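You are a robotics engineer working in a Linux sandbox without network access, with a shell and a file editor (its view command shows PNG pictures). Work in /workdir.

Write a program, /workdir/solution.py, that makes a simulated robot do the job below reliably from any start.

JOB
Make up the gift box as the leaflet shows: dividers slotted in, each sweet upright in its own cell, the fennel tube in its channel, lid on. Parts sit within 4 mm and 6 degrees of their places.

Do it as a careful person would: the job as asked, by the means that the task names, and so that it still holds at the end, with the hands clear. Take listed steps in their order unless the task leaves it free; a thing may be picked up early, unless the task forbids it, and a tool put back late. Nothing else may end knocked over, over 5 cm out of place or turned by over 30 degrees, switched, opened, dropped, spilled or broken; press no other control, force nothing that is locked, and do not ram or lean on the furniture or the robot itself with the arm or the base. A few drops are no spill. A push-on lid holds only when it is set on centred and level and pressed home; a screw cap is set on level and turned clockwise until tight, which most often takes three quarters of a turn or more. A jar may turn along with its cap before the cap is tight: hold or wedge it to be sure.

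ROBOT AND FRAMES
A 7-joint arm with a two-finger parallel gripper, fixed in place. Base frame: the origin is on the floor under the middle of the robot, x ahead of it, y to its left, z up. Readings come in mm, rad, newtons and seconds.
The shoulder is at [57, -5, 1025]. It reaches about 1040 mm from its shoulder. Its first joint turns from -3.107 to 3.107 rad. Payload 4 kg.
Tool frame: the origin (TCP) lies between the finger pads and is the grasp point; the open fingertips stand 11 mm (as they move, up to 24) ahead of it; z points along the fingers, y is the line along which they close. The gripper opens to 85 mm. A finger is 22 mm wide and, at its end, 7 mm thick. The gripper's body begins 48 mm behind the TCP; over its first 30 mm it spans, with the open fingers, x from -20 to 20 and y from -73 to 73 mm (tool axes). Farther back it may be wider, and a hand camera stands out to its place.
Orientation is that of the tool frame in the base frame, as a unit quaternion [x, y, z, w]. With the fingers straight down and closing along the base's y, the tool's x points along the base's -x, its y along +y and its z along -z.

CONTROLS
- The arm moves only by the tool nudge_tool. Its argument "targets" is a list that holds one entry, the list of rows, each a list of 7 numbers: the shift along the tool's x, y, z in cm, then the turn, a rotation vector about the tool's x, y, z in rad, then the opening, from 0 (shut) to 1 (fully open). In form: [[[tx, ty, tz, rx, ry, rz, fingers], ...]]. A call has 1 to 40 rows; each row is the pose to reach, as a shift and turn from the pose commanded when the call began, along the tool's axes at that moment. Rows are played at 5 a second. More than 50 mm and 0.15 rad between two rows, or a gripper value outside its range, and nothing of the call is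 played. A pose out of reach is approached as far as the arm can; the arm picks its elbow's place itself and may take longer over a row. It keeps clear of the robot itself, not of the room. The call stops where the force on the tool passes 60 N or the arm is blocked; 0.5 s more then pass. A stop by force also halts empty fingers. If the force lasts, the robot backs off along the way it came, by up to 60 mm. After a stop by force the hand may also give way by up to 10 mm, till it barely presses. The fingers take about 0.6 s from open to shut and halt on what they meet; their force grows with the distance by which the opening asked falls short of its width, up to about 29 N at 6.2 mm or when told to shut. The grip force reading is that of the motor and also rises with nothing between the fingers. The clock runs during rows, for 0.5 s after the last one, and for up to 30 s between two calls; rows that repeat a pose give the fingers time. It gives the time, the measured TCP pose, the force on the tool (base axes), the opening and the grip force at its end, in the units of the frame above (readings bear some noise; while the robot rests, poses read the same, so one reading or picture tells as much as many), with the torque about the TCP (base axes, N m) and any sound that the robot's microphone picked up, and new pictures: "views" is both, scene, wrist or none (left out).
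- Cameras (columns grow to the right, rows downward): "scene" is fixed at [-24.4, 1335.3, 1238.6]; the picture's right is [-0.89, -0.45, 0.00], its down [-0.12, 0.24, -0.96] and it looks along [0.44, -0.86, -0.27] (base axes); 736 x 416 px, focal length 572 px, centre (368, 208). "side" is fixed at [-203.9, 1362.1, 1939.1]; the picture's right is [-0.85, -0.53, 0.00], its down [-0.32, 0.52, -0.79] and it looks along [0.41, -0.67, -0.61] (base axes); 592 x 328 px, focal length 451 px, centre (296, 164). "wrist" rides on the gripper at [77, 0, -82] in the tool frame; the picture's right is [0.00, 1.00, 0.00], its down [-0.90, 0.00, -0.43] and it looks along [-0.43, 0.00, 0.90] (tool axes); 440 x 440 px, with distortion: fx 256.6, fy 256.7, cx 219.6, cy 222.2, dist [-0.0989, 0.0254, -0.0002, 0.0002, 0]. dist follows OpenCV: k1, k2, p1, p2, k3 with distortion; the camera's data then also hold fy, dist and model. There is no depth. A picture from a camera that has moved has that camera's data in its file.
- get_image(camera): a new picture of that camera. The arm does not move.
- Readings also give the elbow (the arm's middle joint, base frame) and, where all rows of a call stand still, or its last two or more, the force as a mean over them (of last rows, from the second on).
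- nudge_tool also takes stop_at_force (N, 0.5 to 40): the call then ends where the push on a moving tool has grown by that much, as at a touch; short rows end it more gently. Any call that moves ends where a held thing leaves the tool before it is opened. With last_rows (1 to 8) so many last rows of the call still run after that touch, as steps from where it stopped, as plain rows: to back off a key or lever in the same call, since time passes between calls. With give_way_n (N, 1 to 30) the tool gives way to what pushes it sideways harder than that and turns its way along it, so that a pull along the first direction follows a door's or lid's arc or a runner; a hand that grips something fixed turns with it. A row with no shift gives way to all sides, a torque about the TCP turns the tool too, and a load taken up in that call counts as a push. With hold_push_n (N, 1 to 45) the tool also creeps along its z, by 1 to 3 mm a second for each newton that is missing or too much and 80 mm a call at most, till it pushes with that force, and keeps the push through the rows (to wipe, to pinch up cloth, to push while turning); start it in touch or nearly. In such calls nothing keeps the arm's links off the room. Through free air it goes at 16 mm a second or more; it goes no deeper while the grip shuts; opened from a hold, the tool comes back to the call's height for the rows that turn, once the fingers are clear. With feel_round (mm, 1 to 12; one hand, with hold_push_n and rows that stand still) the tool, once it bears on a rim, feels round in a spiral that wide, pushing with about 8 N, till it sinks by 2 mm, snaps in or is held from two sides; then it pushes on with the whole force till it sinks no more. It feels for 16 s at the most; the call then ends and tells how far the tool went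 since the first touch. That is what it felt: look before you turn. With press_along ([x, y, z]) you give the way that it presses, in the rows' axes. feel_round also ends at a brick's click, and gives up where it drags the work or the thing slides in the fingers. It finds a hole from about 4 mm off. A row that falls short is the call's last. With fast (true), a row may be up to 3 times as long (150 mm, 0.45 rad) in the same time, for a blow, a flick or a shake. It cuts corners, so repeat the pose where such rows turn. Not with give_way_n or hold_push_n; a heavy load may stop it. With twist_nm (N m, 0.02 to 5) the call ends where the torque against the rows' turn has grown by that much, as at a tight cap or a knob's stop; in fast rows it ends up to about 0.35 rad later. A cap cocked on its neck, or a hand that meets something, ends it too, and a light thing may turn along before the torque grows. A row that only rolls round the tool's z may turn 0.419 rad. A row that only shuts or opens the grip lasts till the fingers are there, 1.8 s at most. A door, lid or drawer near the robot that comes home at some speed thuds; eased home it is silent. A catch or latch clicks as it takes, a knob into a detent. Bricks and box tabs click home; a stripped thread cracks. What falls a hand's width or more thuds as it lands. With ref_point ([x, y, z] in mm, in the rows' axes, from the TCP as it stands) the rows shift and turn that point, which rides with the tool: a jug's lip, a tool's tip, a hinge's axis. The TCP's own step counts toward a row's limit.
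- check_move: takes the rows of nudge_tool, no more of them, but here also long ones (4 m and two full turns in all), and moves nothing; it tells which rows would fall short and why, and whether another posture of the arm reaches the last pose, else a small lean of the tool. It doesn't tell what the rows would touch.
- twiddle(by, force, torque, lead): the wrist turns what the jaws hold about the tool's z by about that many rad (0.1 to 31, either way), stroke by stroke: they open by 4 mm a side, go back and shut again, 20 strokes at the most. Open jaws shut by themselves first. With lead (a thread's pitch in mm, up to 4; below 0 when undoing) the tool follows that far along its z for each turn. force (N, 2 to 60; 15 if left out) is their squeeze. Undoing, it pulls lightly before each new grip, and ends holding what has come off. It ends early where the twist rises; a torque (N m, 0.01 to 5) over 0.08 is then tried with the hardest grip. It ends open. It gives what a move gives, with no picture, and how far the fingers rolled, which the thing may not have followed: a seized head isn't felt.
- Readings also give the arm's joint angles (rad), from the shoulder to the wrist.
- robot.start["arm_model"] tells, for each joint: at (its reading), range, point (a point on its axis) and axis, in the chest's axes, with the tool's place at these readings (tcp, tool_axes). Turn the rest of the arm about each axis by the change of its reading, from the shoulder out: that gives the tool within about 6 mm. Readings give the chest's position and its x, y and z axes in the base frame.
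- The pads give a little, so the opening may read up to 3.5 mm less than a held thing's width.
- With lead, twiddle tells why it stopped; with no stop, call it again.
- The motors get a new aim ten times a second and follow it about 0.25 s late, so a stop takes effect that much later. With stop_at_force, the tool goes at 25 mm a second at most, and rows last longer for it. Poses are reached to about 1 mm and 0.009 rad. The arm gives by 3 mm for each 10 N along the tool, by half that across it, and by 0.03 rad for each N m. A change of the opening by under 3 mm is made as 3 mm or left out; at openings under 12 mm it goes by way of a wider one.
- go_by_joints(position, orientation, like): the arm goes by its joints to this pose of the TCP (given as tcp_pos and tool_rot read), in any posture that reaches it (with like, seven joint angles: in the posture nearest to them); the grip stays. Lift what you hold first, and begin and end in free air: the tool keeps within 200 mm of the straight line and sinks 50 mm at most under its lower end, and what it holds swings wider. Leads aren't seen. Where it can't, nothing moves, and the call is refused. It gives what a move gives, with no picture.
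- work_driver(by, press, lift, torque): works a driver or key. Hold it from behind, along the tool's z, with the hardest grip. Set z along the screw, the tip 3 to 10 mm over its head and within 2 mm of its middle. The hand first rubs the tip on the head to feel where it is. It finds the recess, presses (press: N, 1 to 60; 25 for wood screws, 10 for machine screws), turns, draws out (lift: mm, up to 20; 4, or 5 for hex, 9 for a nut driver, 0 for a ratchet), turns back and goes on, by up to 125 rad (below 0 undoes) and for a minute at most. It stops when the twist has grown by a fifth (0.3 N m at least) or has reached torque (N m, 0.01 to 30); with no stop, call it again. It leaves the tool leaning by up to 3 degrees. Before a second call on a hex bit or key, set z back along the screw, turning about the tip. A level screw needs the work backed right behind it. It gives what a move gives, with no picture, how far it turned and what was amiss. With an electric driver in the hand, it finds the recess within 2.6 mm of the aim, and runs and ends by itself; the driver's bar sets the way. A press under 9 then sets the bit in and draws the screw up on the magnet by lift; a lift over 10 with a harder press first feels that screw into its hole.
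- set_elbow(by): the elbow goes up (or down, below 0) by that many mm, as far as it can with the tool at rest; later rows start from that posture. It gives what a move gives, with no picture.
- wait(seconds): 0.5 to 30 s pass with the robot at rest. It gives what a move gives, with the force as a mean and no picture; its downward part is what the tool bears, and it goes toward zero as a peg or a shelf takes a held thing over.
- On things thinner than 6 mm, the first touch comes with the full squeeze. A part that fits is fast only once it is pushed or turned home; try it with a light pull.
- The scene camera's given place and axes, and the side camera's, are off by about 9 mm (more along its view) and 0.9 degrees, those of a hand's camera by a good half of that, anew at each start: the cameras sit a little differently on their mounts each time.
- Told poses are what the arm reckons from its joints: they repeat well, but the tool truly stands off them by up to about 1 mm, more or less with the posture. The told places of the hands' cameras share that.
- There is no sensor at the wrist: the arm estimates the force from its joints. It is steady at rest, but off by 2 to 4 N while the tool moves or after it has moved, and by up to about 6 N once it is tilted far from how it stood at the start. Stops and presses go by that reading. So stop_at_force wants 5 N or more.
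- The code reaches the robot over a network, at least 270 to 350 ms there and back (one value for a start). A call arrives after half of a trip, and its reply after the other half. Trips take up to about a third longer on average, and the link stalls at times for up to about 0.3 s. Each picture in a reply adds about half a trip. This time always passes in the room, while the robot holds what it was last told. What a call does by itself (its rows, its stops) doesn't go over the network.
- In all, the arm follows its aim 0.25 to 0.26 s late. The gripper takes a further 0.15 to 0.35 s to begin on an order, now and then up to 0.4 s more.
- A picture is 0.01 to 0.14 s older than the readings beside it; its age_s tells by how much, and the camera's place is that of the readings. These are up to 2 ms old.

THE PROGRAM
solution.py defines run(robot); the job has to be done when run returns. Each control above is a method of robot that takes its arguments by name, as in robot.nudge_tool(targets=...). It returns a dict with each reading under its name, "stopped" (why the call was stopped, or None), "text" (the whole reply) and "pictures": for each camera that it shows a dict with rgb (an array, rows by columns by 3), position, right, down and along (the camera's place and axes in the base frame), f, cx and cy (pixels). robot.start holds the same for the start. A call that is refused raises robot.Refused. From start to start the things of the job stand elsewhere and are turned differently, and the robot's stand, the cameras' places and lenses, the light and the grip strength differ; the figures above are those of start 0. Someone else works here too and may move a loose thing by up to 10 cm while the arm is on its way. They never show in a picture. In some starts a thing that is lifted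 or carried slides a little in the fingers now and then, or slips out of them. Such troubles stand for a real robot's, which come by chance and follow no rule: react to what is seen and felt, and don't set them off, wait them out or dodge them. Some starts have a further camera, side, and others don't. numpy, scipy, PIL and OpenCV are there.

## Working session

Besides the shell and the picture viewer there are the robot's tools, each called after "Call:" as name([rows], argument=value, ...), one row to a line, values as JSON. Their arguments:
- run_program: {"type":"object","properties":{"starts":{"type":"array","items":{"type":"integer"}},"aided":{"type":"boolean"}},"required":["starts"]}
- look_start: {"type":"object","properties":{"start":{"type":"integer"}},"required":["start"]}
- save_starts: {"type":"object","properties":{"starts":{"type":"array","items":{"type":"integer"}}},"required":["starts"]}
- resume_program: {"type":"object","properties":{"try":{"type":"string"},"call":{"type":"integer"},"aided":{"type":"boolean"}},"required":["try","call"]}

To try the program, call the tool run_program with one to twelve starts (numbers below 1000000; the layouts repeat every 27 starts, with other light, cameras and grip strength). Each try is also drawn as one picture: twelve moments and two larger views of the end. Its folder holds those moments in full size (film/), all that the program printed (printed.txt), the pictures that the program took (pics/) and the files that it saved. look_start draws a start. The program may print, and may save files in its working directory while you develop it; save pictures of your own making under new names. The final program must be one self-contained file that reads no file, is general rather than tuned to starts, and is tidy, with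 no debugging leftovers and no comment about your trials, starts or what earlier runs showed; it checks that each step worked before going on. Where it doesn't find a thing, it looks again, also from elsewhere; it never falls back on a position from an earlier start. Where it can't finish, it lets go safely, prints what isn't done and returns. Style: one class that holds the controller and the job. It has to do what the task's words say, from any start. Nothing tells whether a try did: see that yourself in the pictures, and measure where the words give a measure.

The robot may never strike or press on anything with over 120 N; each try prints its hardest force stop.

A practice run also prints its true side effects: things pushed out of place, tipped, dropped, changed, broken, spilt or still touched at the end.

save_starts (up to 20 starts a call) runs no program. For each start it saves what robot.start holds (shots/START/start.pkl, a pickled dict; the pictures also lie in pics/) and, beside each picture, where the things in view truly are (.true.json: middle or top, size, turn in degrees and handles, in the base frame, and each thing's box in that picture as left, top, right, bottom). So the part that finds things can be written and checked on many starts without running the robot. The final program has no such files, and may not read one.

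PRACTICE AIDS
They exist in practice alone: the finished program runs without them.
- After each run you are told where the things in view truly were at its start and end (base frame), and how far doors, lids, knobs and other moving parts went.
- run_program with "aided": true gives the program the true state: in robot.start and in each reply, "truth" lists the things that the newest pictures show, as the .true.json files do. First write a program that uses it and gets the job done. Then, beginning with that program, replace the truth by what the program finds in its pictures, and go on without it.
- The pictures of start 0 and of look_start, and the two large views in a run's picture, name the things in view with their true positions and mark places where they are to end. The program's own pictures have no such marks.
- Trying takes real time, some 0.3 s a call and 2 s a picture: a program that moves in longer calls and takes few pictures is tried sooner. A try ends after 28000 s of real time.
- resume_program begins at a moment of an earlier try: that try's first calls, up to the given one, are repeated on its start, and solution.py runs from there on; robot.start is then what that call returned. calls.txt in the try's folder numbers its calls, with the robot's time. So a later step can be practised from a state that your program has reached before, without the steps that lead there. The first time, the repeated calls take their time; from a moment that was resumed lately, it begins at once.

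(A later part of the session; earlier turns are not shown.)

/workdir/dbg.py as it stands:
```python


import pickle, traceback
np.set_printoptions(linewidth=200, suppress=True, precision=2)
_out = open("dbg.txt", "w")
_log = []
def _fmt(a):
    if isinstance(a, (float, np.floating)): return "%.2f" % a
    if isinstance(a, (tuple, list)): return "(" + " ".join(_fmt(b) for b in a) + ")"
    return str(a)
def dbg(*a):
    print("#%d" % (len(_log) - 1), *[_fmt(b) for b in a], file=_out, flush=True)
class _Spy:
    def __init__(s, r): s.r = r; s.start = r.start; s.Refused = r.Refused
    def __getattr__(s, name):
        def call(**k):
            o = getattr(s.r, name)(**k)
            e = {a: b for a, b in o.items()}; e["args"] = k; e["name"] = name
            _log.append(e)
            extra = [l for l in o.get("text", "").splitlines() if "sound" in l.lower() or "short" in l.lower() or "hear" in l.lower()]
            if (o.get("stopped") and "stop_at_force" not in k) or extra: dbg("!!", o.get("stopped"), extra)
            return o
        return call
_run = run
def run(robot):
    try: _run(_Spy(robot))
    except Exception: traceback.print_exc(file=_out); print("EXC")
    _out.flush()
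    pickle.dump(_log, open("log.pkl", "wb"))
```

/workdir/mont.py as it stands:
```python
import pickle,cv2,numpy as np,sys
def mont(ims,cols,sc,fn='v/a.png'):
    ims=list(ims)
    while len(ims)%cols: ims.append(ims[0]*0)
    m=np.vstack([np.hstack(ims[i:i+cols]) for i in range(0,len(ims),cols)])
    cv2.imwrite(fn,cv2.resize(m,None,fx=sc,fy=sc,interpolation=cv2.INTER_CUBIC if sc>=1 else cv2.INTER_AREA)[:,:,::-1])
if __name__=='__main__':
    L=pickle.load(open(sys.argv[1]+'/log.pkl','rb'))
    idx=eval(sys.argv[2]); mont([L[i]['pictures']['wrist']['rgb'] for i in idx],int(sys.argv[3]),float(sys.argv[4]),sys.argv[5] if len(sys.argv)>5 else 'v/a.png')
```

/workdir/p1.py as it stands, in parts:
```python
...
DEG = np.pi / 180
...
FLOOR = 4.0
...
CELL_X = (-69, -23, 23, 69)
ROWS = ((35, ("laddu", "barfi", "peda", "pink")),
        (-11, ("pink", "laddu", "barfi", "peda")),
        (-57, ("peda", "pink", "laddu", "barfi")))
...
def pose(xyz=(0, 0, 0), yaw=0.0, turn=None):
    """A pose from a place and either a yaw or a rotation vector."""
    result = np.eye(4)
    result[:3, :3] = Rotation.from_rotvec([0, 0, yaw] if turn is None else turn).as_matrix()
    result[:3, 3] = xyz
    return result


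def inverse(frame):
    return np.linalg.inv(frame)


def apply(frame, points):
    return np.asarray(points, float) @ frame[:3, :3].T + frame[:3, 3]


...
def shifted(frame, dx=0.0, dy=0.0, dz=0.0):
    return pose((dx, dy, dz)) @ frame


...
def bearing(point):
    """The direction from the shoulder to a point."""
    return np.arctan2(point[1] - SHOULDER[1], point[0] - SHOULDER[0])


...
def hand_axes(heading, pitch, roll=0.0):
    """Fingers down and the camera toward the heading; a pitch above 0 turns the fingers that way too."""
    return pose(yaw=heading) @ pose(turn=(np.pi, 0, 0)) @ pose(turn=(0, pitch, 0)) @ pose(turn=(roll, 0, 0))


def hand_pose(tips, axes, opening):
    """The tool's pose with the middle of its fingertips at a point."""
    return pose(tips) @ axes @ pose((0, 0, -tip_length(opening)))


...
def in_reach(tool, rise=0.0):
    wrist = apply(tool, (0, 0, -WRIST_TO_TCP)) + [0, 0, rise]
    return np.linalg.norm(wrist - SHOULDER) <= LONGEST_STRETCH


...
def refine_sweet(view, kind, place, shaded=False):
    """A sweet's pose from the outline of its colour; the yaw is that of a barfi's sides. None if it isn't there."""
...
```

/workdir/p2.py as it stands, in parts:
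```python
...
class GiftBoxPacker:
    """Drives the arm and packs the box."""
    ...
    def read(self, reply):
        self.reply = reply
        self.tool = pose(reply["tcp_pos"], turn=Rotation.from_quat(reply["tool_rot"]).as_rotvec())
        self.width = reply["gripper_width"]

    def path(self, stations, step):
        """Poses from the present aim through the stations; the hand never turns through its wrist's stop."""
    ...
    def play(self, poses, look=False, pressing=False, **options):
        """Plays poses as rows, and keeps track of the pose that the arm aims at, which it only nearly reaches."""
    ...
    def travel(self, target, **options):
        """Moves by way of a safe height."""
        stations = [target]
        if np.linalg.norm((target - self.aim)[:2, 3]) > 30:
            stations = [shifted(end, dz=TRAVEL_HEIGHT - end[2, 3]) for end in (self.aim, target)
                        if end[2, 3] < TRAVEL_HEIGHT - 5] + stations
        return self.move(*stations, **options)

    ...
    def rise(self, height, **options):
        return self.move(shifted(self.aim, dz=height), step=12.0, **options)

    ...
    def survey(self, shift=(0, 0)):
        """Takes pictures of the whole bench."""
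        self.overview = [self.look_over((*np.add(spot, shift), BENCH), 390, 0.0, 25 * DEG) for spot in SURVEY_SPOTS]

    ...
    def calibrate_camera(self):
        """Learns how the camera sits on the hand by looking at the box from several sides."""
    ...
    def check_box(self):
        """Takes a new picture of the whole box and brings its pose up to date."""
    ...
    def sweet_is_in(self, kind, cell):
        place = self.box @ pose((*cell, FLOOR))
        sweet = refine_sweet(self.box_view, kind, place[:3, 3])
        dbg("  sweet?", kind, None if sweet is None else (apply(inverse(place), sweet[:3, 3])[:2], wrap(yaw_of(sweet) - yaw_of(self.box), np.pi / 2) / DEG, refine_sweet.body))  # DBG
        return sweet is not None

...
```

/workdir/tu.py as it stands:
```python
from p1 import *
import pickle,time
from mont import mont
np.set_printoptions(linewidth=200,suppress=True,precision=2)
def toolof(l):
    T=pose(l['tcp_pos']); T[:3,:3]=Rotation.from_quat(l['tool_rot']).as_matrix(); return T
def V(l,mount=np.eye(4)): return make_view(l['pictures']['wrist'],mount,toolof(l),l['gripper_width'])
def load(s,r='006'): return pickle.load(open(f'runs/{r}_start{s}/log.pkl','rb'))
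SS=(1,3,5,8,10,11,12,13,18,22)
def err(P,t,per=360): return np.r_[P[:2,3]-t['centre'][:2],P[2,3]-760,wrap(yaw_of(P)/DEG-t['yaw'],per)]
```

Call:
run_program(starts=[0,1,2,3,4,5], aided=true)

```text
start 0: the program ran to its end; ended at 660 s after 258 calls; force stops 0; side effects: none; picture: runs/011_start0/film.png
truly, at the start (base frame, mm): open gift box middle [680.0, 167.0, 777.0], turned -128.0 degrees; long divider middle [605.0, 422.0, 778.0], turned 0.0 degrees; long divider middle [605.0, 397.0, 778.0], turned 0.0 degrees; short divider middle [605.0, 372.0, 778.0], turned 0.0 degrees; short divider middle [605.0, 347.0, 778.0], turned 0.0 degrees; short divider middle [605.0, 322.0, 778.0], turned 0.0 degrees; gift box lid middle [649.0, 563.0, 786.0], turned 175.0 degrees; orange laddu middle [541.0, -57.0, 778.0], turned -80.0 degrees; orange laddu middle [552.0, -120.0, 778.0], turned -80.0 degrees; orange laddu middle [565.0, -203.0, 778.0], turned 177.0 degrees; pistachio barfi middle [592.0, -47.0, 778.0], turned -80.0 degrees; pistachio barfi middle [603.0, -110.0, 778.0], turned -80.0 degrees; pistachio barfi middle [615.0, -173.0, 778.0], turned -80.0 degrees; brown peda middle [643.0, -38.0, 778.0], turned -80.0 degrees; brown peda middle [654.0, -101.0, 778.0], turned -80.0 degrees; brown peda middle [666.0, -164.0, 778.0], turned -80.0 degrees
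truly, at the end (base frame, mm): open gift box middle [680.0, 167.0, 777.0], turned -128.0 degrees; long divider middle [690.0, 159.0, 774.0], turned 52.0 degrees; long divider middle [653.0, 188.0, 774.0], turned 52.0 degrees; short divider middle [672.0, 174.0, 774.0], turned -38.0 degrees; short divider middle [700.0, 210.0, 774.0], turned -37.0 degrees; short divider middle [643.0, 137.0, 774.0], turned -38.0 degrees; gift box lid middle [680.0, 167.0, 797.0], turned -127.0 degrees; orange laddu middle [687.0, 189.0, 778.0], turned -21.0 degrees; orange laddu middle [750.0, 201.0, 778.0], turned -15.0 degrees; orange laddu middle [619.0, 183.0, 778.0], turned 169.0 degrees; pistachio barfi middle [593.0, 149.0, 778.0], turned -38.0 degrees; pistachio barfi middle [721.0, 164.0, 778.0], turned -38.0 degrees; pistachio barfi middle [657.0, 156.0, 778.0], turned -38.0 degrees; brown peda middle [693.0, 129.0, 778.0], turned -27.0 degrees; brown peda middle [629.0, 120.0, 778.0], turned -13.0 degrees; brown peda middle [678.0, 258.0, 778.0], turned -8.0 degrees

start 1: the program ran to its end; ended at 143 s after 45 calls; force stops 0; side effects: none; picture: runs/011_start1/film.png
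truly, at the start (base frame, mm): open gift box middle [656.0, 86.0, 777.0], turned 83.0 degrees; long divider middle [641.0, 357.0, 778.0], turned -11.0 degrees; long divider middle [636.0, 332.0, 778.0], turned -11.0 degrees; short divider middle [631.0, 308.0, 778.0], turned -11.0 degrees; short divider middle [626.0, 283.0, 778.0], turned -11.0 degrees; short divider middle [621.0, 259.0, 778.0], turned -11.0 degrees; gift box lid middle [640.0, 524.0, 785.0], turned -9.0 degrees; orange laddu middle [543.0, -126.0, 778.0], turned -80.0 degrees; orange laddu middle [553.0, -189.0, 778.0], turned -80.0 degrees; orange laddu middle [564.0, -252.0, 778.0], turned -80.0 degrees; pistachio barfi middle [594.0, -117.0, 778.0], turned -80.0 degrees; pistachio barfi middle [604.0, -180.0, 778.0], turned -80.0 degrees; pistachio barfi middle [615.0, -243.0, 778.0], turned -80.0 degrees; brown peda middle [645.0, -108.0, 778.0], turned -80.0 degrees; brown peda middle [656.0, -172.0, 778.0], turned -80.0 degrees; brown peda middle [666.0, -235.0, 778.0], turned -80.0 degrees
truly, at the end (base frame, mm): open gift box middle [655.0, 86.0, 777.0], turned 83.0 degrees; long divider middle [644.0, 87.0, 774.0], turned 82.0 degrees; long divider middle [637.0, 315.0, 783.0], turned -7.0 degrees; short divider middle [631.0, 308.0, 778.0], turned -11.0 degrees; short divider middle [626.0, 283.0, 778.0], turned -11.0 degrees; short divider middle [621.0, 259.0, 778.0], turned -11.0 degrees; gift box lid middle [640.0, 524.0, 785.0], turned -9.0 degrees; orange laddu middle [543.0, -126.0, 778.0], turned -80.0 degrees; orange laddu middle [553.0, -189.0, 778.0], turned -80.0 degrees; orange laddu middle [564.0, -252.0, 778.0], turned -80.0 degrees; pistachio barfi middle [594.0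, -117.0, 778.0], turned -80.0 degrees; pistachio barfi middle [604.0, -180.0, 778.0], turned -80.0 degrees; pistachio barfi middle [615.0, -243.0, 778.0], turned -80.0 degrees; brown peda middle [645.0, -108.0, 778.0], turned -80.0 degrees; brown peda middle [656.0, -172.0, 778.0], turned -80.0 degrees; brown peda middle [666.0, -235.0, 778.0], turned -80.0 degrees
EXC

start 2: the program ran to its end; ended at 689 s after 258 calls; force stops 0; side effects: none; picture: runs/011_start2/film.png
truly, at the start (base frame, mm): open gift box middle [560.0, 182.0, 777.0], turned 56.0 degrees; long divider middle [520.0, 470.0, 778.0], turned 0.0 degrees; long divider middle [520.0, 445.0, 778.0], turned 0.0 degrees; short divider middle [520.0, 420.0, 778.0], turned 0.0 degrees; short divider middle [520.0, 395.0, 778.0], turned 0.0 degrees; short divider middle [520.0, 370.0, 778.0], turned 0.0 degrees; gift box lid middle [543.0, 603.0, 786.0], turned 175.0 degrees; orange laddu middle [460.0, -16.0, 778.0], turned -93.0 degrees; orange laddu middle [456.0, -80.0, 778.0], turned -93.0 degrees; orange laddu middle [441.0, -157.0, 778.0], turned 80.0 degrees; pistachio barfi middle [512.0, -19.0, 778.0], turned -93.0 degrees; pistachio barfi middle [508.0, -83.0, 778.0], turned -93.0 degrees; pistachio barfi middle [505.0, -147.0, 778.0], turned -93.0 degrees; brown peda middle [564.0, -22.0, 778.0], turned -93.0 degrees; brown peda middle [560.0, -86.0, 778.0], turned -93.0 degrees; brown peda middle [556.0, -149.0, 778.0], turned -93.0 degrees
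truly, at the end (base frame, mm): open gift box middle [560.0, 182.0, 777.0], turned 55.0 degrees; long divider middle [550.0, 189.0, 774.0], turned 55.0 degrees; long divider middle [588.0, 163.0, 774.0], turned 55.0 degrees; short divider middle [569.0, 176.0, 774.0], turned -35.0 degrees; short divider middle [542.0, 138.0, 774.0], turned -35.0 degrees; short divider middle [595.0, 214.0, 774.0], turned -35.0 degrees; gift box lid middle [560.0, 183.0, 797.0], turned 56.0 degrees; orange laddu middle [619.0, 169.0, 778.0], turned -134.0 degrees; orange laddu middle [556.0, 157.0, 778.0], turned -29.0 degrees; orange laddu middle [491.0, 146.0, 778.0], turned 162.0 degrees; pistachio barfi middle [518.0, 184.0, 778.0], turned -34.0 degrees; pistachio barfi middle [582.0, 196.0, 778.0], turned -34.0 degrees; pistachio barfi middle [646.0, 207.0, 778.0], turned -34.0 degrees; brown peda middle [544.0, 222.0, 778.0], turned -37.0 degrees; brown peda middle [609.0, 232.0, 778.0], turned -22.0 degrees; brown peda middle [567.0, 93.0, 778.0], turned -113.0 degrees

start 3: the program ran to its end; ended at 645 s after 250 calls; force stops 0; side effects: none; picture: runs/011_start3/film.png
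truly, at the start (base frame, mm): open gift box middle [707.0, 164.0, 777.0], turned 84.0 degrees; long divider middle [663.0, 422.0, 778.0], turned 0.0 degrees; long divider middle [663.0, 397.0, 778.0], turned 0.0 degrees; short divider middle [663.0, 372.0, 778.0], turned 0.0 degrees; short divider middle [663.0, 347.0, 778.0], turned 0.0 degrees; short divider middle [663.0, 322.0, 778.0], turned 0.0 degrees; gift box lid middle [709.0, 563.0, 786.0], turned -76.0 degrees; orange laddu middle [600.0, -55.0, 778.0], turned -94.0 degrees; orange laddu middle [596.0, -119.0, 778.0], turned -94.0 degrees; orange laddu middle [592.0, -183.0, 778.0], turned -94.0 degrees; pistachio barfi middle [652.0, -59.0, 778.0], turned -94.0 degrees; pistachio barfi middle [648.0, -122.0, 778.0], turned -94.0 degrees; pistachio barfi middle [643.0, -186.0, 778.0], turned -94.0 degrees; brown peda middle [704.0, -62.0, 778.0], turned -94.0 degrees; brown peda middle [700.0, -126.0, 778.0], turned -94.0 degrees; brown peda middle [695.0, -190.0, 778.0], turned -94.0 degrees
truly, at the end (base frame, mm): open gift box middle [708.0, 164.0, 777.0], turned 84.0 degrees; long divider middle [696.0, 165.0, 774.0], turned 84.0 degrees; long divider middle [742.0, 160.0, 774.0], turned 84.0 degrees; short divider middle [719.0, 163.0, 774.0], turned -6.0 degrees; short divider middle [714.0, 118.0, 774.0], turned -6.0 degrees; short divider middle [724.0, 209.0, 774.0], turned -6.0 degrees; gift box lid middle [708.0, 163.0, 797.0], turned -96.0 degrees; orange laddu middle [666.0, 99.0, 778.0], turned 1.0 degrees; orange laddu middle [717.0, 140.0, 778.0], turned -88.0 degrees; orange laddu middle [765.0, 180.0, 778.0], turned -85.0 degrees; pistachio barfi middle [772.0, 227.0, 778.0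], turned -96.0 degrees; pistachio barfi middle [721.0, 186.0, 778.0], turned -95.0 degrees; pistachio barfi middle [671.0, 145.0, 778.0], turned -96.0 degrees; brown peda middle [726.0, 231.0, 778.0], turned -11.0 degrees; brown peda middle [676.0, 191.0, 778.0], turned -94.0 degrees; brown peda middle [757.0, 89.0, 778.0], turned -86.0 degrees

start 4: the program ran to its end; ended at 644 s after 253 calls; force stops 0; side effects: none; picture: runs/011_start4/film.png
truly, at the start (base frame, mm): open gift box middle [627.0, 202.0, 777.0], turned -6.0 degrees; long divider middle [568.0, 466.0, 778.0], turned 3.0 degrees; long divider middle [569.0, 441.0, 778.0], turned 3.0 degrees; short divider middle [570.0, 416.0, 778.0], turned 3.0 degrees; short divider middle [571.0, 391.0, 778.0], turned 3.0 degrees; short divider middle [573.0, 366.0, 778.0], turned 3.0 degrees; gift box lid middle [599.0, 598.0, 786.0], turned 16.0 degrees; orange laddu middle [507.0, 5.0, 778.0], turned -91.0 degrees; orange laddu middle [506.0, -59.0, 778.0], turned -91.0 degrees; orange laddu middle [493.0, -139.0, 778.0], turned -5.0 degrees; pistachio barfi middle [559.0, 3.0, 778.0], turned -91.0 degrees; pistachio barfi middle [558.0, -61.0, 778.0], turned -91.0 degrees; pistachio barfi middle [556.0, -125.0, 778.0], turned -91.0 degrees; brown peda middle [611.0, 2.0, 778.0], turned -91.0 degrees; brown peda middle [610.0, -62.0, 778.0], turned -91.0 degrees; brown peda middle [608.0, -126.0, 778.0], turned -91.0 degrees
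truly, at the end (base frame, mm): open gift box middle [629.0, 202.0, 777.0], turned -6.0 degrees; long divider middle [630.0, 214.0, 774.0], turned -6.0 degrees; long divider middle [625.0, 168.0, 774.0], turned -6.0 degrees; short divider middle [628.0, 191.0, 774.0], turned 84.0 degrees; short divider middle [582.0, 195.0, 774.0], turned 84.0 degrees; short divider middle [674.0, 187.0, 774.0], turned 84.0 degrees; gift box lid middle [629.0, 203.0, 797.0], turned -6.0 degrees; orange laddu middle [644.0, 144.0, 778.0], turned -6.0 degrees; orange laddu middle [605.0, 194.0, 778.0], turned -84.0 degrees; orange laddu middle [563.0, 244.0, 778.0], turned 10.0 degrees; pistachio barfi middle [650.0, 190.0, 778.0], turned -95.0 degrees; pistachio barfi middle [691.0, 139.0, 778.0], turned -95.0 degrees; pistachio barfi middle [610.0, 240.0, 778.0], turned -95.0 degrees; brown peda middle [555.0, 149.0, 778.0], turned -97.0 degrees; brown peda middle [696.0, 184.0, 778.0], turned -97.0 degrees; brown peda middle [654.0, 235.0, 778.0], turned -84.0 degrees

start 5: the program ran to its end; ended at 337 s after 134 calls; force stops 0; side effects: none; picture: runs/011_start5/film.png
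truly, at the start (base frame, mm): open gift box middle [585.0, 91.0, 777.0], turned -66.0 degrees; long divider middle [575.0, 362.0, 778.0], turned 1.0 degrees; long divider middle [575.0, 337.0, 778.0], turned 1.0 degrees; short divider middle [575.0, 312.0, 778.0], turned 1.0 degrees; short divider middle [576.0, 287.0, 778.0], turned 1.0 degrees; short divider middle [576.0, 262.0, 778.0], turned 1.0 degrees; gift box lid middle [532.0, 541.0, 785.0], turned 93.0 degrees; orange laddu middle [492.0, -105.0, 778.0], turned 166.0 degrees; orange laddu middle [501.0, -185.0, 778.0], turned -93.0 degrees; orange laddu middle [498.0, -249.0, 778.0], turned -93.0 degrees; pistachio barfi middle [556.0, -124.0, 778.0], turned -93.0 degrees; pistachio barfi middle [553.0, -188.0, 778.0], turned -93.0 degrees; pistachio barfi middle [550.0, -252.0, 778.0], turned -93.0 degrees; brown peda middle [608.0, -127.0, 778.0], turned -93.0 degrees; brown peda middle [605.0, -191.0, 778.0], turned -93.0 degrees; brown peda middle [605.0, -240.0, 778.0], turned 179.0 degrees
truly, at the end (base frame, mm): open gift box middle [584.0, 90.0, 777.0], turned -65.0 degrees; long divider middle [595.0, 96.0, 774.0], turned -66.0 degrees; long divider middle [553.0, 76.0, 774.0], turned -66.0 degrees; short divider middle [575.0, 309.0, 778.0], turned 1.0 degrees; short divider middle [556.0, 128.0, 774.0], turned 25.0 degrees; short divider middle [576.0, 259.0, 778.0], turned 1.0 degrees; gift box lid middle [532.0, 540.0, 785.0], turned 93.0 degrees; orange laddu middle [492.0, -105.0, 778.0], turned 166.0 degrees; orange laddu middle [501.0, -185.0, 778.0], turned -93.0 degrees; orange laddu middle [498.0, -249.0, 778.0], turned -93.0 degrees; pistachio barfi middle [556.0, -124.0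, 778.0], turned -93.0 degrees; pistachio barfi middle [553.0, -188.0, 778.0], turned -93.0 degrees; pistachio barfi middle [550.0, -252.0, 778.0], turned -93.0 degrees; brown peda middle [608.0, -127.0, 778.0], turned -93.0 degrees; brown peda middle [605.0, -191.0, 778.0], turned -93.0 degrees; brown peda middle [605.0, -240.0, 778.0], turned 179.0 degrees
EXC
```

```bash
cd /workdir && python3 ev.py 011; cut -c1-190 runs/011_start1/dbg.txt | tail -42; echo ------; cut -c1-190 runs/011_start5/dbg.txt | sed -n '28,200p' | grep -v '  box'
```

```text
0 lid 0.0 z37 t0 y1 3.3 1.2 2.2 1.3(0) 0.9(0) 0.4(0) 1.7 0.6 1.6
1 DIV 227.6 z23 t10 DIV 182.2 z18 t3 DIV 159.3 z18 t0 DIV 138.2 z18 t0 lid 438.3 z25 t3 y88 163.0 218.8 277.9 185.9(17) 247.8(17) 310.4(17) 132.1 188.6 248.4
2 lid 1.0 z37 t0 y1 1.2 0.2 0.9 0.8(1) 1.5(1) 1.2(1) 1.2 0.5 0.2
3 lid 1.0 z37 t0 y0 0.0 0.5 2.3 0.4(0) 0.4(1) 0.3(0) 0.5 0.6 0.6
4 lid 1.0 z37 t0 y0 2.2 0.5 1.0 1.5(1) 1.1(1) 0.8(1) 3.6 0.5 1.6
5 DIV 183.1 z18 t0 DIV 133.7 z18 t0 lid 453.0 z25 t3 y-22 158.2 233.7 297.3 127.5(-28) 191.6(-28) 255.6(-28) 149.9 213.8 262.8
#12   trace ((-90.78 91.59) 1.00)
#14   lower 0.17 (-1.00 0.40 0.60) 
#17   box ([656.58  86.23 760.22] 82.50 66)
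#17   held ([ 0.   -1.18 -0.  ] 0.12 (None 90.82) 1.00)
#17   box ([656.58  86.23 760.22] 82.50 66)
#18   box ([656.67  86.18 759.84] 82.54 66)
#18   held ([-0.   -0.19  0.  ] -0.00 (None 90.88) 1.00)
#18   box ([656.67  86.18 759.84] 82.54 66)
#20   lower -0.10 (0.10 0.60 0.30) 
#22   lower 6.70 (-3.10 0.10 10.10) 
#25   box ([656.21  85.88 760.03] 82.44 107)
#25   divider? ([-0.   -0.22  0.  ] (-91.58 90.47) 1.00)
#26 find divider 0.97 [637.67 333.06] 168.00
#27   trace ((-91.67 90.90) 1.00)
#29   lower -0.33 (0.00 0.70 2.10) 
#32 !! stopped in row 5: the held thing left the tool; the commanded pose is now the measured one ()
#32 LOST divider [643.1 281.  870.2] 0.00 0.00
#34   box ([656.22  86.12 759.89] 82.46 108)
#35   box ([656.12  86.12 760.01] 82.43 103)
#35   divider? None
#36 find divider 0.82 [639.1 313. ] 172.00
#37   trace ((-98.82 90.48) 0.88)
#38   box ([656.13  85.96 759.83] 82.41 107)
#38   divider? None
#39 find divider 0.86 [637.1 315. ] 172.00
#40   trace ((-96.59 92.71) 0.84)
#41   box ([656.3   86.05 760.08] 82.41 108)
#41   divider? None
#42 find divider 0.87 [641.1 313. ] 172.00
#43   trace ((-101.01 88.44) 0.86)
#44   box ([656.13  86.3  760.08] 82.41 100)
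#44   divider? None
Traceback (most recent call last):
  File "solution.py", line 1256, in run
    try: _run(_Spy(robot))
         ~~~~^^^^^^^^^^^^^
  File "solution.py", line 1230, in run
    GiftBoxPacker(robot).run()
    ~~~~~~~~~~~~~~~~~~~~~~~~^^
  File "solution.py", line 1207, in run
    raise RuntimeError("divider")
RuntimeError: divider
------
#37   lower 9.60 (0.50 -0.40 1.20) stopped in row 16: the force on the tool changed b
#40   divider? ([ 0.   -0.54  0.  ] (-90.20 91.59) 1.00)
#41 find divider 1.00 [574.54 286.98] 0.00
#42   trace ((-66.98 69.24) 1.00)
#44   lower -0.23 (0.40 -1.40 -0.30) 
#47   held ([ 0.   -0.33 -0.  ] -0.11 (None 67.11) 1.00)
#48   held ([-0.    0.18  0.  ] 0.12 (None 68.04) 1.00)
#50   lower -0.60 (0.00 0.00 -0.10) 
#52   lower 9.00 (-0.70 -1.00 1.20) stopped in row 16: the force on the tool changed b
#55   divider? ([-0.   -0.13  0.  ] (-67.74 68.55) 0.28)
#56 find divider 1.00 [574.54 308.98] 0.00
#57   trace ((-67.42 68.91) 1.00)
#59   lower -0.23 (-0.20 0.00 1.60) 
#62   held ([-0.   -0.96  0.  ] -0.07 (None 67.03) 1.00)
#63   held ([0.   0.02 0.  ] 0.03 (None 68.09) 1.00)
#65   lower 0.40 (-0.40 -0.30 -0.20) 
#67   lower 27.90 (-1.00 -0.40 1.60) stopped in row 6: the force on the tool changed by
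#69   lower 28.00 (-1.10 -0.90 1.60) stopped in row 6: the force on the tool changed by
#71   lower 28.30 (-0.90 -1.50 2.40) stopped in row 6: the force on the tool changed by
#73   lower 27.90 (-0.40 -0.90 0.90) stopped in row 6: the force on the tool changed by
#75   lower 28.20 (0.70 -1.70 1.30) stopped in row 6: the force on the tool changed by
#78   lower 10.27 (-1.40 -0.90 -0.20) stopped in row 14: the force on the tool changed b
#81   divider? ([-0.   -0.23  0.  ] (-67.22 69.10) 0.26)
#82 find divider 1.00 [572.54 308.98] 0.00
#83   trace ((-67.26 71.16) 1.00)
#85   lower -0.13 (1.30 -2.20 0.70) 
#88   held ([-0.   -0.71 -0.  ] 0.06 (None 67.41) 1.00)
#89   held ([0.   0.08 0.  ] 0.13 (None 68.07) 1.00)
#91   lower -0.10 (0.20 0.20 0.90) 
#93   lower 22.00 (0.20 -1.00 2.20) stopped in row 10: the force on the tool changed b
#95   lower 22.10 (0.20 -0.80 1.70) stopped in row 9: the force on the tool changed by
#97   lower 21.80 (-0.70 -0.80 3.00) stopped in row 9: the force on the tool changed by
#99   lower 22.10 (-0.10 -1.60 1.50) stopped in row 9: the force on the tool changed by
#101   lower 22.10 (-1.20 -1.50 2.40) stopped in row 9: the force on the tool changed by
#104   lower 2.07 (-0.80 -2.40 5.20) 
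#107   divider? ([ 0.   -0.12  0.  ] (-66.98 69.09) 0.21)
#108 find divider 1.00 [574.54 308.98] 0.00
#109   trace ((-67.56 68.84) 1.00)
#111   lower -0.33 (0.30 -1.40 1.10) 
#114   held ([-0.   -0.44  0.  ] 0.03 (None 67.55) 1.00)
#115   held ([ 0.   -0.36  0.  ] 0.10 (None 67.96) 1.00)
#117   lower -0.20 (0.20 -1.00 1.00) 
#119   lower 26.60 (-1.20 -0.90 1.90) stopped in row 7: the force on the tool changed by
#121   lower 26.90 (-0.80 -2.00 1.80) stopped in row 7: the force on the tool changed by
#123   lower 26.80 (-0.90 -1.30 2.10) stopped in row 6: the force on the tool changed by
#125   lower 27.00 (-0.20 -1.20 2.40) stopped in row 7: the force on the tool changed by
#127   lower 26.70 (-0.60 -0.90 2.40) stopped in row 7: the force on the tool changed by
#130   lower 0.47 (1.00 -1.30 2.50) 
#133   divider? ([-0.   -0.02  0.  ] (-67.14 69.25) 0.23)
Traceback (most recent call last):
  File "solution.py", line 1256, in run
    try: _run(_Spy(robot))
         ~~~~^^^^^^^^^^^^^
  File "solution.py", line 1230, in run
    GiftBoxPacker(robot).run()
    ~~~~~~~~~~~~~~~~~~~~~~~~^^
  File "solution.py", line 1207, in run
    raise RuntimeError("divider")
RuntimeError: divider
```

```bash
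cd /workdir && python3 - <<'E'
from tu import *
A=load(1,'011');B=load(5,'011')
mont([A[36]['pictures']['wrist']['rgb'],A[37]['pictures']['wrist']['rgb'],B[55]['pictures']['wrist']['rgb']],3,1.2)
for i in (29,30,31,32,33): print(i,A[i]['time'],A[i]['tcp_pos'],A[i]['gripper_width'],A[i]['finger_force'],len(A[i]['args']['targets'][0]))
print([t for t in A[37]['truth'] if 'long' in t['name']])
print(A[32]['text'])
E
grep -h "LOST\|!!\|GONE" runs/011_start*/dbg.txt | cut -c1-150
```

```text
29 98.3 [632.4, 333.5, 802.2] 13.1 0.1 8
30 100.3 [632.1, 333.7, 802.4] 2.4 34.1 4
31 102.1 [632.4, 334.1, 847.6] 2.4 34.3 5
32 103.8 [643.1, 281.0, 870.2] 0.0 31.6 20
33 108.2 [689.2, 75.7, 839.2] 0.0 31.5 17
[{'name': 'long divider', 'centre': [644.0, 87.0, 774.0], 'size': [182.0, 3.0, 20.0], 'yaw': 82.0, 'tilt': 0, 'foot_top_z': [764.0, 784.0]}, {'name': 'long divider', 'centre': [637.0, 315.0, 783.0], 'size': [182.0, 3.0, 20.0], 'yaw': -7.0, 'tilt': 10, 'foot_top_z': [768.0, 798.0]}]
time: 103.8
tcp_pos: [643.1, 281.0, 870.2]
tool_rot: [0.992, 0.072, 0.106, -0.001]
ft_force: [-0.2, 1.1, 0.0]
ft_torque: [-0.19, -0.11, 0.03]
gripper_width: 0.0
finger_force: 31.6
joint angles: [0.475, 0.815, -0.024, 1.22, 0.127, 0.916, -0.412]
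elbow: [335.2, 134.9, 1312.9]
joints allow a turn about the tool's z of: [3.316, -4.014]
chest position: [-0.1, 0.1, 1024.8]
chest axes: [[1.0, 0.0, 0.0], [0.0, 1.0, -0.0001], [0.0, 0.0001, 1.0]]
stopped in row 5: the held thing left the tool; the commanded pose is now the measured one
#205 !! stopped in row 5: the held thing left the tool; the commanded pose is now the measured one ()
#205 LOST laddu [ 560.4 -202.1  840.4] 31.80 33.18
#212 !! stopped in row 4: the held thing left the tool; the commanded pose is now the measured one ()
#32 !! stopped in row 5: the held thing left the tool; the commanded pose is now the measured one ()
#32 LOST divider [643.1 281.  870.2] 0.00 0.00
#87 !! stopped in row 4: the held thing left the tool; the commanded pose is now the measured one ()
#88 !! stopped in row 4: the held thing left the tool; the commanded pose is now the measured one ()
#104 !! stopped in row 4: the held thing left the tool; the commanded pose is now the measured one ()
#166 !! stopped in row 4: the held thing left the tool; the commanded pose is now the measured one ()
#191 !! stopped in row 11: the held thing left the tool; the commanded pose is now the measured one ()
#161 !! stopped in row 4: the held thing left the tool; the commanded pose is now the measured one ()
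```

View /workdir/v/a.png

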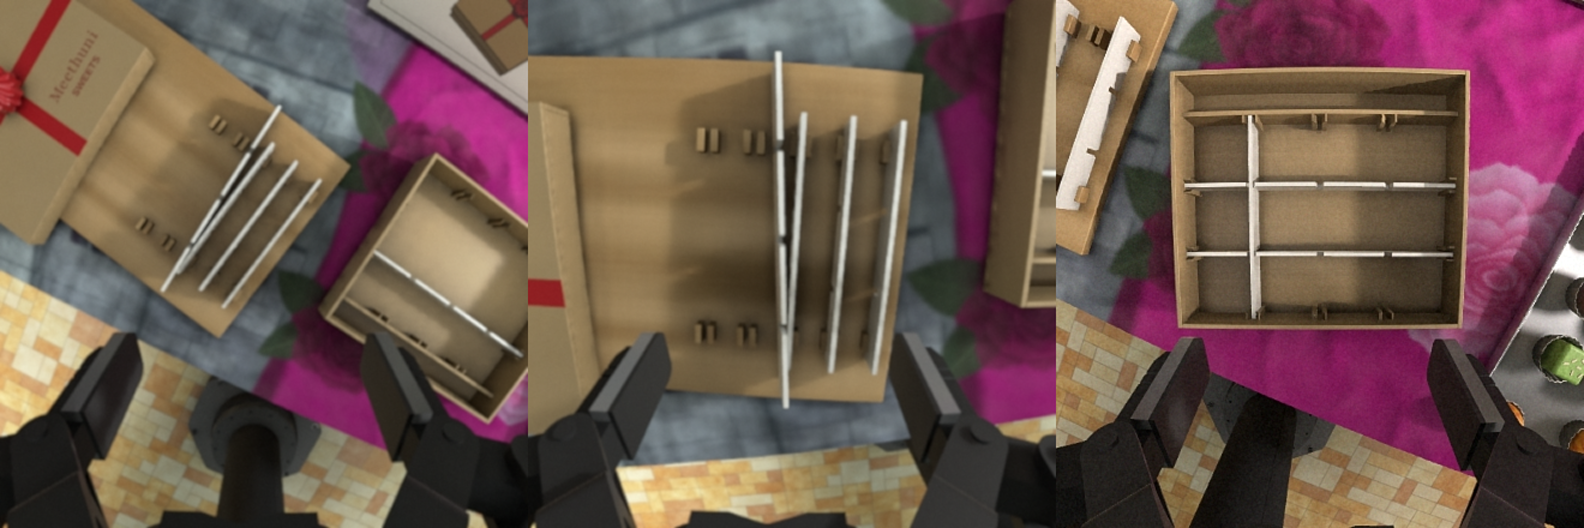

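```bash
cd /workdir && for s in 0 2 3 4; do echo "== $s"; grep -B6 -A8 "LOST\|row 11" runs/011_start$s/dbg.txt | grep -v '  box' | cut -c1-130; done; for s in 0 2 3 4; do grep -c . runs/011_start$s/dbg.txt; grep "held\|there" runs/011_start$s/dbg.txt | grep -v '!!' | cut -c1-90 | awk '{$1="";print}' | paste - - | cut -c1-160; done | head -90
```

```text
== 0
#200 find laddu 0.92 [ 564.32 -201.04] 0.00
#201 sweet laddu [ 565.12 -203.44  764.  ] 0 -19.70 12.00 0.95 0.92
#202   there ([-0.24 -0.51] 0.99)
#203   lower -0.03 (-0.40 -0.70 1.40) 
#204   grip 33.18 34.80 6.10
#205 !! stopped in row 5: the held thing left the tool; the commanded pose is now the measured one ()
#205 LOST laddu [ 560.4 -202.1  840.4] 31.80 33.18
#207   sweet? laddu None
#208 find laddu 0.92 [ 560.4 -202.1] 0.00
#209 sweet laddu [ 560.4 -204.9  764. ] 0 -24.81 12.00 0.95 0.92
#210   there ([-0.03 -0.89] 0.98)
#211   lower -0.43 (0.10 0.40 -1.20) 
#212 !! stopped in row 4: the held thing left the tool; the commanded pose is now the measured one ()
#213   grip 33.36 34.80 3.30
== 2
== 3
#183 find pink 1.00 [755.15 -65.99] 0.00
#184 sweet pink [757.15 -65.99 764.  ] 0 -0.78 12.00 1.00 1.00
#185   there ([0. 0.] 1.00)
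#186   lower -0.73 (-2.10 -0.40 -0.60) 
#187   grip 33.24 35.90 7.40
#189   grip 33.92 35.50 4.30
#191 !! stopped in row 11: the held thing left the tool; the commanded pose is now the measured one ()
#192   held None 34.00 0.10
#193   lower 0.83 (-2.30 1.70 2.80) 
#196   sweet? pink ([-3.7  -2.83] 8.14 1.00)
#197 find laddu 0.97 [ 590.15 -181.49] 0.00
#198 sweet laddu [ 592.15 -182.29  764.  ] 0 -15.19 12.00 0.99 0.98
#199   there ([ 0.1  -0.39] 1.00)
== 4
220
 held ([-0. 0.42 0. ] 0.18 (None 91.97) 1.00)	 held ([-0. 0.04 0. ] -0.08 (None 90.61) 1.00)
 held ([-0. 0.94 0. ] 0.14 (None 90.82) 1.00)	 held ([ 0. 0.13 -0. ] -0.05 (None 90.82) 1.00)
 held ([-0. -0.78 0. ] -0.20 (None 68.38) 0.93)	 held ([ 0. 0.43 -0. ] -0.02 (None 68.40) 1.00)
 held ([-0. -0.75 0. ] -0.14 (None 68.59) 1.00)	 held ([0. 0. 0.] 0.00 (None 67.97) 0.93)
 held ([ 0. -0.55 -0. ] -0.19 (None 67.73) 0.93)	 held ([ 0. -0.09 0. ] -0.10 (None 68.05) 0.93)
 there ([-0.3 -0.48] 0.97)	 held ([0.07 0.56] 0.94) 34.80 3.80
 there ([-0.47 -0.32] 0.99)	 held ([-1.12 0.15] 0.86) 35.50 6.10
 there ([-0.81 -0.37] 0.88)	 held ([-0.49 0.63] 0.74) 35.10 4.90
 there ([ 0.43 -0.37] 0.98)	 held ([1.34 1.54] 0.73) 35.10 4.30
 there ([0. 0.] 0.90)	 held ([-0.81 0.39] 0.99) 35.10 5.40
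 there ([-0. -0.4] 0.94)	 held ([-0.81 0.39] 0.97) 34.80 4.10
 there ([-0.93 -0.64] 0.99)	 held ([-1.36 0.47] 0.88) 35.50 4.00
 there ([-0.29 -0.49] 0.87)	 held ([0.15 1.12] 0.73) 35.50 5.50
 there ([-0.38 -0.12] 0.87)	 held ([0.15 1.12] 0.76) 35.50 4.80
 there ([0. 0.] 0.99)	 held ([ 0.42 -1.19] 0.89) 35.10 4.30
 there ([-0.24 -0.51] 0.99)	 there ([-0.03 -0.89] 0.98)
 held ([ 0.1 -1.44] 0.85) 34.80 3.30	 there ([-0.39 0.07] 0.98)
 held ([0.07 0.56] 0.95) 35.50 3.80	 there [ 0. -0.21 0. ]
 held [1.2 1.28 0. ] 15.50 18.20	 there ([ 0.19 0.49 -0.05] 74)
 held ([ 0.06 -1.12 0.36] [-0.19 -0.28 0.27] 53) 34.80	 held ([ 0.39 0.02 -0.19] [-0.03 0.01 0.01] 53) 34.80
209
 held ([0. 1.07 0. ] 0.25 (None 91.61) 1.00)	 held ([-0. -0.22 0. ] -0.05 (None 91.06) 1.00)
 held ([ 0. 0.11 -0. ] 0.17 (None 91.78) 1.00)	 held ([0. 0.01 0. ] -0.00 (None 91.00) 1.00)
 held ([0. 0.06 0. ] 0.04 (None 68.00) 1.00)	 held ([0. 0.08 0. ] 0.29 (None 67.70) 1.00)
 held ([0. 0.14 0. ] 0.11 (None 67.76) 1.00)	 there ([-0.54 0.16] 0.99)
 held ([-0.45 0.66] 0.99) 34.60 4.40	 there ([-0.8 -0.05] 0.99)
 held ([-0.46 0.66] 0.90) 35.60 4.80	 there ([-0.37 -0.81] 0.91)
 held ([-0.13 0.89] 0.84) 35.60 5.20	 there ([-0.07 0.39] 0.93)
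 held ([-1.11 0.2 ] 0.99) 35.30 4.80	 there ([0. 0.] 0.92)
 held ([0.99 0.68] 0.64) 35.30 3.10	 there ([-0.34 -0.45] 0.96)
 held ([-0.46 0.66] 0.95) 34.60 4.90	 there ([-0.4 -0.03] 0.99)
 held ([-0.46 0.66] 0.90) 35.60 4.20	 there ([ 0.21 -0.77] 0.89)
 held ([1.32 0.91] 0.86) 34.60 2.30	 there ([-0.39 -0.08] 0.91)
 held ([ 0.23 -0.33] 0.84) 35.30 4.50	 there ([ 0.43 -0.37] 0.92)
 held ([ 1.57 -0.86] 0.98) 35.60 5.30	 there ([-0.05 -0.8 ] 0.96)
 held ([ 0.12 -0.89] 0.88) 34.60 4.90	 there ([-0.77 -0.45] 0.99)
 held ([-1.11 0.2 ] 0.87) 35.60 4.10	 there [ 0. -0.03 0. ]
 held [-0.2 0.68 0. ] 15.50 21.10	 there ([ 0.2 -0.08 0.48] 79)
 held ([0.47 0.48 0.94] [-0.2 0.02 0.03] 57) 34.60	 held ([-0.07 0.09 -0.13] [-0.01 0.03 -0.03] 57) 34.60
201
 held ([-0. 0. 0.] -0.08 (None 91.29) 1.00)	 held ([ 0. -0.35 -0. ] 0.01 (None 90.61) 0.95)
 held ([0. 0.25 0. ] 0.02 (None 91.15) 0.95)	 held ([0. 0.26 0. ] -0.40 (None 68.13) 1.00)
 held ([-0. 0.15 0. ] -0.17 (None 67.80) 1.00)	 held ([-0. 0.25 0. ] -0.26 (None 67.96) 1.00)
 there ([-0.39 -0.07] 0.97)	 held ([ 0.04 -0.4 ] 0.85) 34.80 2.90
 there ([-0.33 -0.83] 0.99)	 held ([0.4 0.04] 0.95) 35.50 5.00
 there ([-0.4 -0.04] 0.90)	 held ([-0.89 0.7 ] 0.87) 35.50 5.70
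 there ([ 0.08 -0.39] 1.00)	 held ([ 0.05 -0.4 ] 1.00) 34.80 3.10
 there ([-0.77 -0.22] 1.00)	 held ([ 0.13 -1.19] 0.57) 35.10 3.70
 there ([ 0. -0.] 0.98)	 held ([ 2.43 -0.12] 0.90) 34.40 2.50
 there ([0. 0.] 0.99)	 held ([-0.05 0.4 ] 0.91) 35.50 5.40
 there ([-0. 0.4] 0.90)	 held ([0.4 0.05] 0.80) 35.50 5.60
 there ([-0.47 0.31] 0.91)	 held ([-0.44 0.35] 0.81) 35.10 4.10
 there ([0. 0.] 1.00)	 held None 34.00 0.10
 there ([ 0.1 -0.39] 1.00)	 held ([0.35 0.44] 0.92) 34.40 4.20
 there ([-0.37 -0.43] 0.98)	 held ([-0.05 0.4 ] 0.92) 35.90 4.50
 there [0.6 0.11 0. ]	 held [ 0.8 -0.53 -0. ] 15.60 17.70
 there ([0.19 0.28 0.2 ] 70)	 held ([0.34 0.65 0.33] [-0.43 -0.07 0.06] 62) 34.80
 held ([ 0.11 -0.2 -0.18] [ 0.12 -0.04 0.06] 63) 34.80	
210
 held ([0. 0.53 0. ] -0.05 (None 91.25) 1.00)	 held ([ 0. 1.19 -0. ] -0.00 (None 91.54) 1.00)
 held ([-0. -0.17 0. ] -0.02 (None 90.65) 1.00)	 held ([-0. 1.14 -0. ] -0.30 (None 69.58) 1.00)
 held ([ 0. -0.03 0. ] 0.08 (None 68.05) 1.00)	 held ([-0. 0.82 0. ] -0.33 (None 69.58) 1.00)
 held ([-0. 0.16 -0. ] -0.04 (None 67.72) 1.00)	 held ([-0. 1.16 0. ] -0.26 (None 69.44) 1.00)
 held ([ 0. -0.37 0. ] 0.01 (None 68.02) 1.00)	 there ([-0.24 -0.51] 0.98)
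 held ([ 0.08 -0.8 ] 0.87) 34.80 4.90	 there ([-0.78 -0.43] 0.99)
 held ([ 0.04 -0.4 ] 0.97) 35.60 2.40	 there ([-0.39 -0.09] 0.89)
 held ([0.36 0.44] 0.82) 34.80 5.00	 there ([-0.39 -0.41] 1.00)
 held ([0.4 0.04] 0.98) 35.20 2.40	 there ([ 0.07 -0.8 ] 1.00)
 held ([ 0.44 -0.36] 0.88) 35.60 4.00	 there ([-0.32 -0.47] 0.97)
 held ([ 0.44 -0.36] 0.85) 34.30 4.30	 there ([-0.4 -0.01] 0.98)
 held ([0. 0.] 0.95) 35.60 3.90	 there ([ 0.01 -0.8 ] 0.88)
 held ([-0.48 0.76] 0.81) 35.60 3.70	 there ([-0.8 -0.4] 0.88)
 held ([0.4 0.04] 0.80) 35.60 4.80	 there ([-0.43 -0.37] 1.00)
 held ([1.87 1.4 ] 0.59) 35.60 3.60	 there ([ 0.01 -0.4 ] 0.95)
 held ([0.64 1.67] 0.84) 34.80 5.00	 there ([-0.39 -0.41] 0.99)
 held ([-0.72 -0.88] 0.96) 35.60 4.70	 there [ 0.8 -0.02 0. ]
 held [-1.4 -0.08 -0. ] 15.60 18.40	 there ([-0.14 -0.28 0.31] 72)
 held ([-0.61 0.47 0.56] [0.21 0.22 0.07] 59) 34.80	 held ([-0.31 -0.33 -0.01] [-0.02 0.02 -0.05] 59) 34.80
```

```bash
cd /workdir && cat > ev2.py <<'E'
from tu import *
import sys,glob,re
NAME={'orange laddu':'laddu','pistachio barfi':'barfi','brown peda':'peda'}
E=[]
for d in sorted(glob.glob('runs/%s_start*'%sys.argv[1])):
    L=pickle.load(open(d+'/log.pkl','rb')); o=[]
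    for line in open(d+'/dbg.txt'):
        m=re.match(r'#(\d+)\s+sweet\? (\w+) \(\[\s*(\S+)\s+(\S+?)\s*\]',line)
        if not m or m[2]=='pink': continue
        T=L[int(m[1])]['truth']; b=[t for t in T if t['name']=='open gift box'][0]; B=inverse(pose((*b['centre'][:2],760),b['yaw']*DEG))
        v=np.array([float(m[3]),float(m[4])])
        k=[line2 for line2 in o if line2[0]==m[2]]
        cells=[(x,y) for y,ks in ROWS for x,kk in zip(CELL_X,ks) if kk==m[2]]; c=cells[min(len(k),2)]
        e=min((apply(B,t['centre'])[:2]-c for t in T if NAME.get(t['name'])==m[2]),key=np.linalg.norm)
        o.append((m[2],v,e)); E.append(np.r_[v-e,e])
    print(d[14:],' | '.join('%s %.1f,%.1f/%.1f,%.1f'%(k[0],*v,*e) for k,v,e in o))
E=np.array(E); print(E.mean(0),E.std(0))
E
python3 ev2.py 011; python3 - <<'E'
from tu import *
A=load(3,'011')
mont([A[i]['pictures']['wrist']['rgb'][60:340,60:380] for i in (185,192,196)],3,1.3)
E
```

```text
0 l -0.5,0.6/-0.9,-0.8 | b 1.1,-0.1/0.1,-0.8 | p -0.1,-1.1/-1.1,-1.4 | l 1.6,3.8/1.4,3.0 | b 0.5,-0.6/-0.2,-0.4 | p 0.7,-0.9/-0.6,-0.3 | p -2.1,-0.6/-1.5,-0.6 | l 2.2,-0.3/1.9,-0.9 | b -0.6,-0.5/-1.3,-0.5
1 
2 l -0.9,-0.1/-0.1,0.9 | b -0.3,-0.2/0.5,0.6 | p 0.7,0.5/0.6,1.0 | l -1.3,-0.9/0.2,-0.1 | b 0.0,0.0/1.1,1.0 | p 0.6,-1.5/0.1,-0.5 | p -0.6,0.1/0.1,0.2 | l -0.2,0.3/0.2,1.2 | b -0.9,-0.1/0.8,0.9
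3 l -0.7,-0.9/-0.0,-0.0 | b 0.2,-1.6/0.2,-0.2 | p 0.4,-0.3/0.5,-0.4 | l -0.7,-0.9/0.1,-0.5 | b -0.3,-0.8/0.2,0.4 | p -0.8,-0.1/-0.5,0.1 | p -0.3,-1.2/-0.5,0.4 | l -1.8,1.8/-1.1,2.0 | b -0.3,-1.2/0.3,-0.1
4 l -0.7,-0.9/-1.0,-0.1 | b 0.8,0.1/0.1,0.8 | p -0.8,-0.1/-1.6,0.4 | l 0.1,-1.2/-0.0,0.5 | b -0.0,0.4/-0.9,1.3 | p 0.8,0.1/-0.5,0.1 | p -0.1,-3.2/0.9,-3.4 | l -1.7,0.6/-2.0,0.9 | b 0.0,-0.4/-0.8,0.8
5 
[-0.03 -0.49 -0.13  0.16] [0.77 0.7  0.85 1.04]
```

View /workdir/v/a.png

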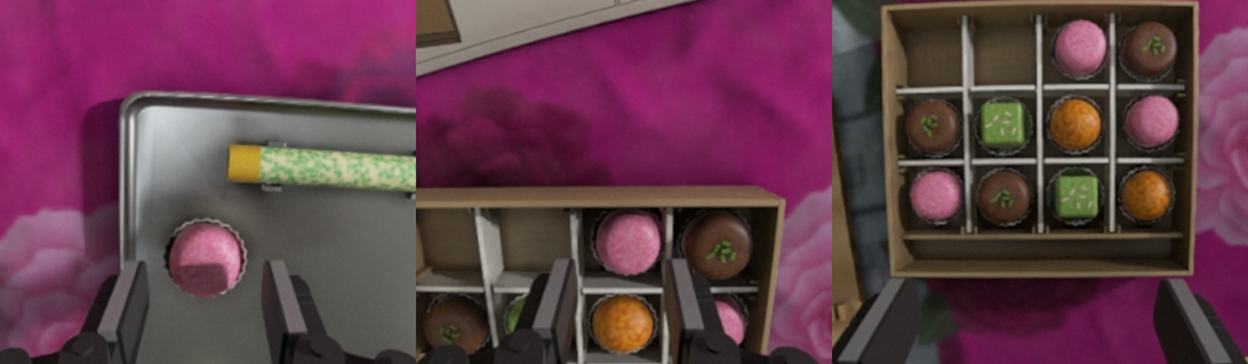

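```bash
cd /workdir && cat > bx.sh <<'E'
#!/bin/bash
cd /workdir; cat p1.py p2.py x.py dbg.py > solution.py; python3 -c "import ast;ast.parse(open('solution.py').read())"
E
chmod +x bx.sh; cat > x.py <<'E'

def run(robot):
    p = GiftBoxPacker(robot)
    p.survey(); p.calibrate_camera(); p.check_box()
    for kind, cell, want in (("pink", (-23, -57), (0, 0)), ("laddu", (-23, -11), (3, 0)), ("laddu", (-23, -11), (-2, 2)), ("peda", (-69, -57), (-2, -2)), ("peda", (-69, -57), (0, 0)), ("barfi", (23, -11), (2, -2)), ("barfi", (23, -11), (0, 0))):
        place = p.box @ pose((*cell, FLOOR))
        sweet = refine_sweet(p.box_view, kind, place[:3, 3])
        p.sweet_is_in(kind, cell)
        top = sweet[:3, 3] + [0, 0, 28]
        shift = apply(place, (*want, 0)) - sweet[:3, 3]
        touch = hand_pose(top, hand_axes(bearing(top), 0), 0)
        dbg("reach", in_reach(touch), want)
        p.travel(shifted(touch, dz=15), opening=0.0)
        fs = []
        for dz in np.arange(3, -3.1, -0.6):
            p.play([shifted(touch, dz=dz)] * 5, pressing=True)
            fs.append((round(p.tool[2, 3] - touch[2, 3], 1), round(p.reply["ft_force"][2], 1)))
            if len(fs) > 2 and fs[-1][1] - np.mean([f[1] for f in fs[:2]]) > 2.5: break
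        dbg(fs)
        p.play(p.path([pose(shift) @ p.aim], 1.0) + [pose(shift) @ p.aim], pressing=True)
        dbg(p.reply["ft_force"])
        p.rise(15)
        p.check_box()
        p.sweet_is_in(kind, cell)
E
./bx.sh; sed -n '196,199p' runs/011_start3/calls.txt
```

```text
196 495.8 s nudge_tool
197 497.9 s nudge_tool
198 500.6 s nudge_tool
199 502.8 s nudge_tool
```

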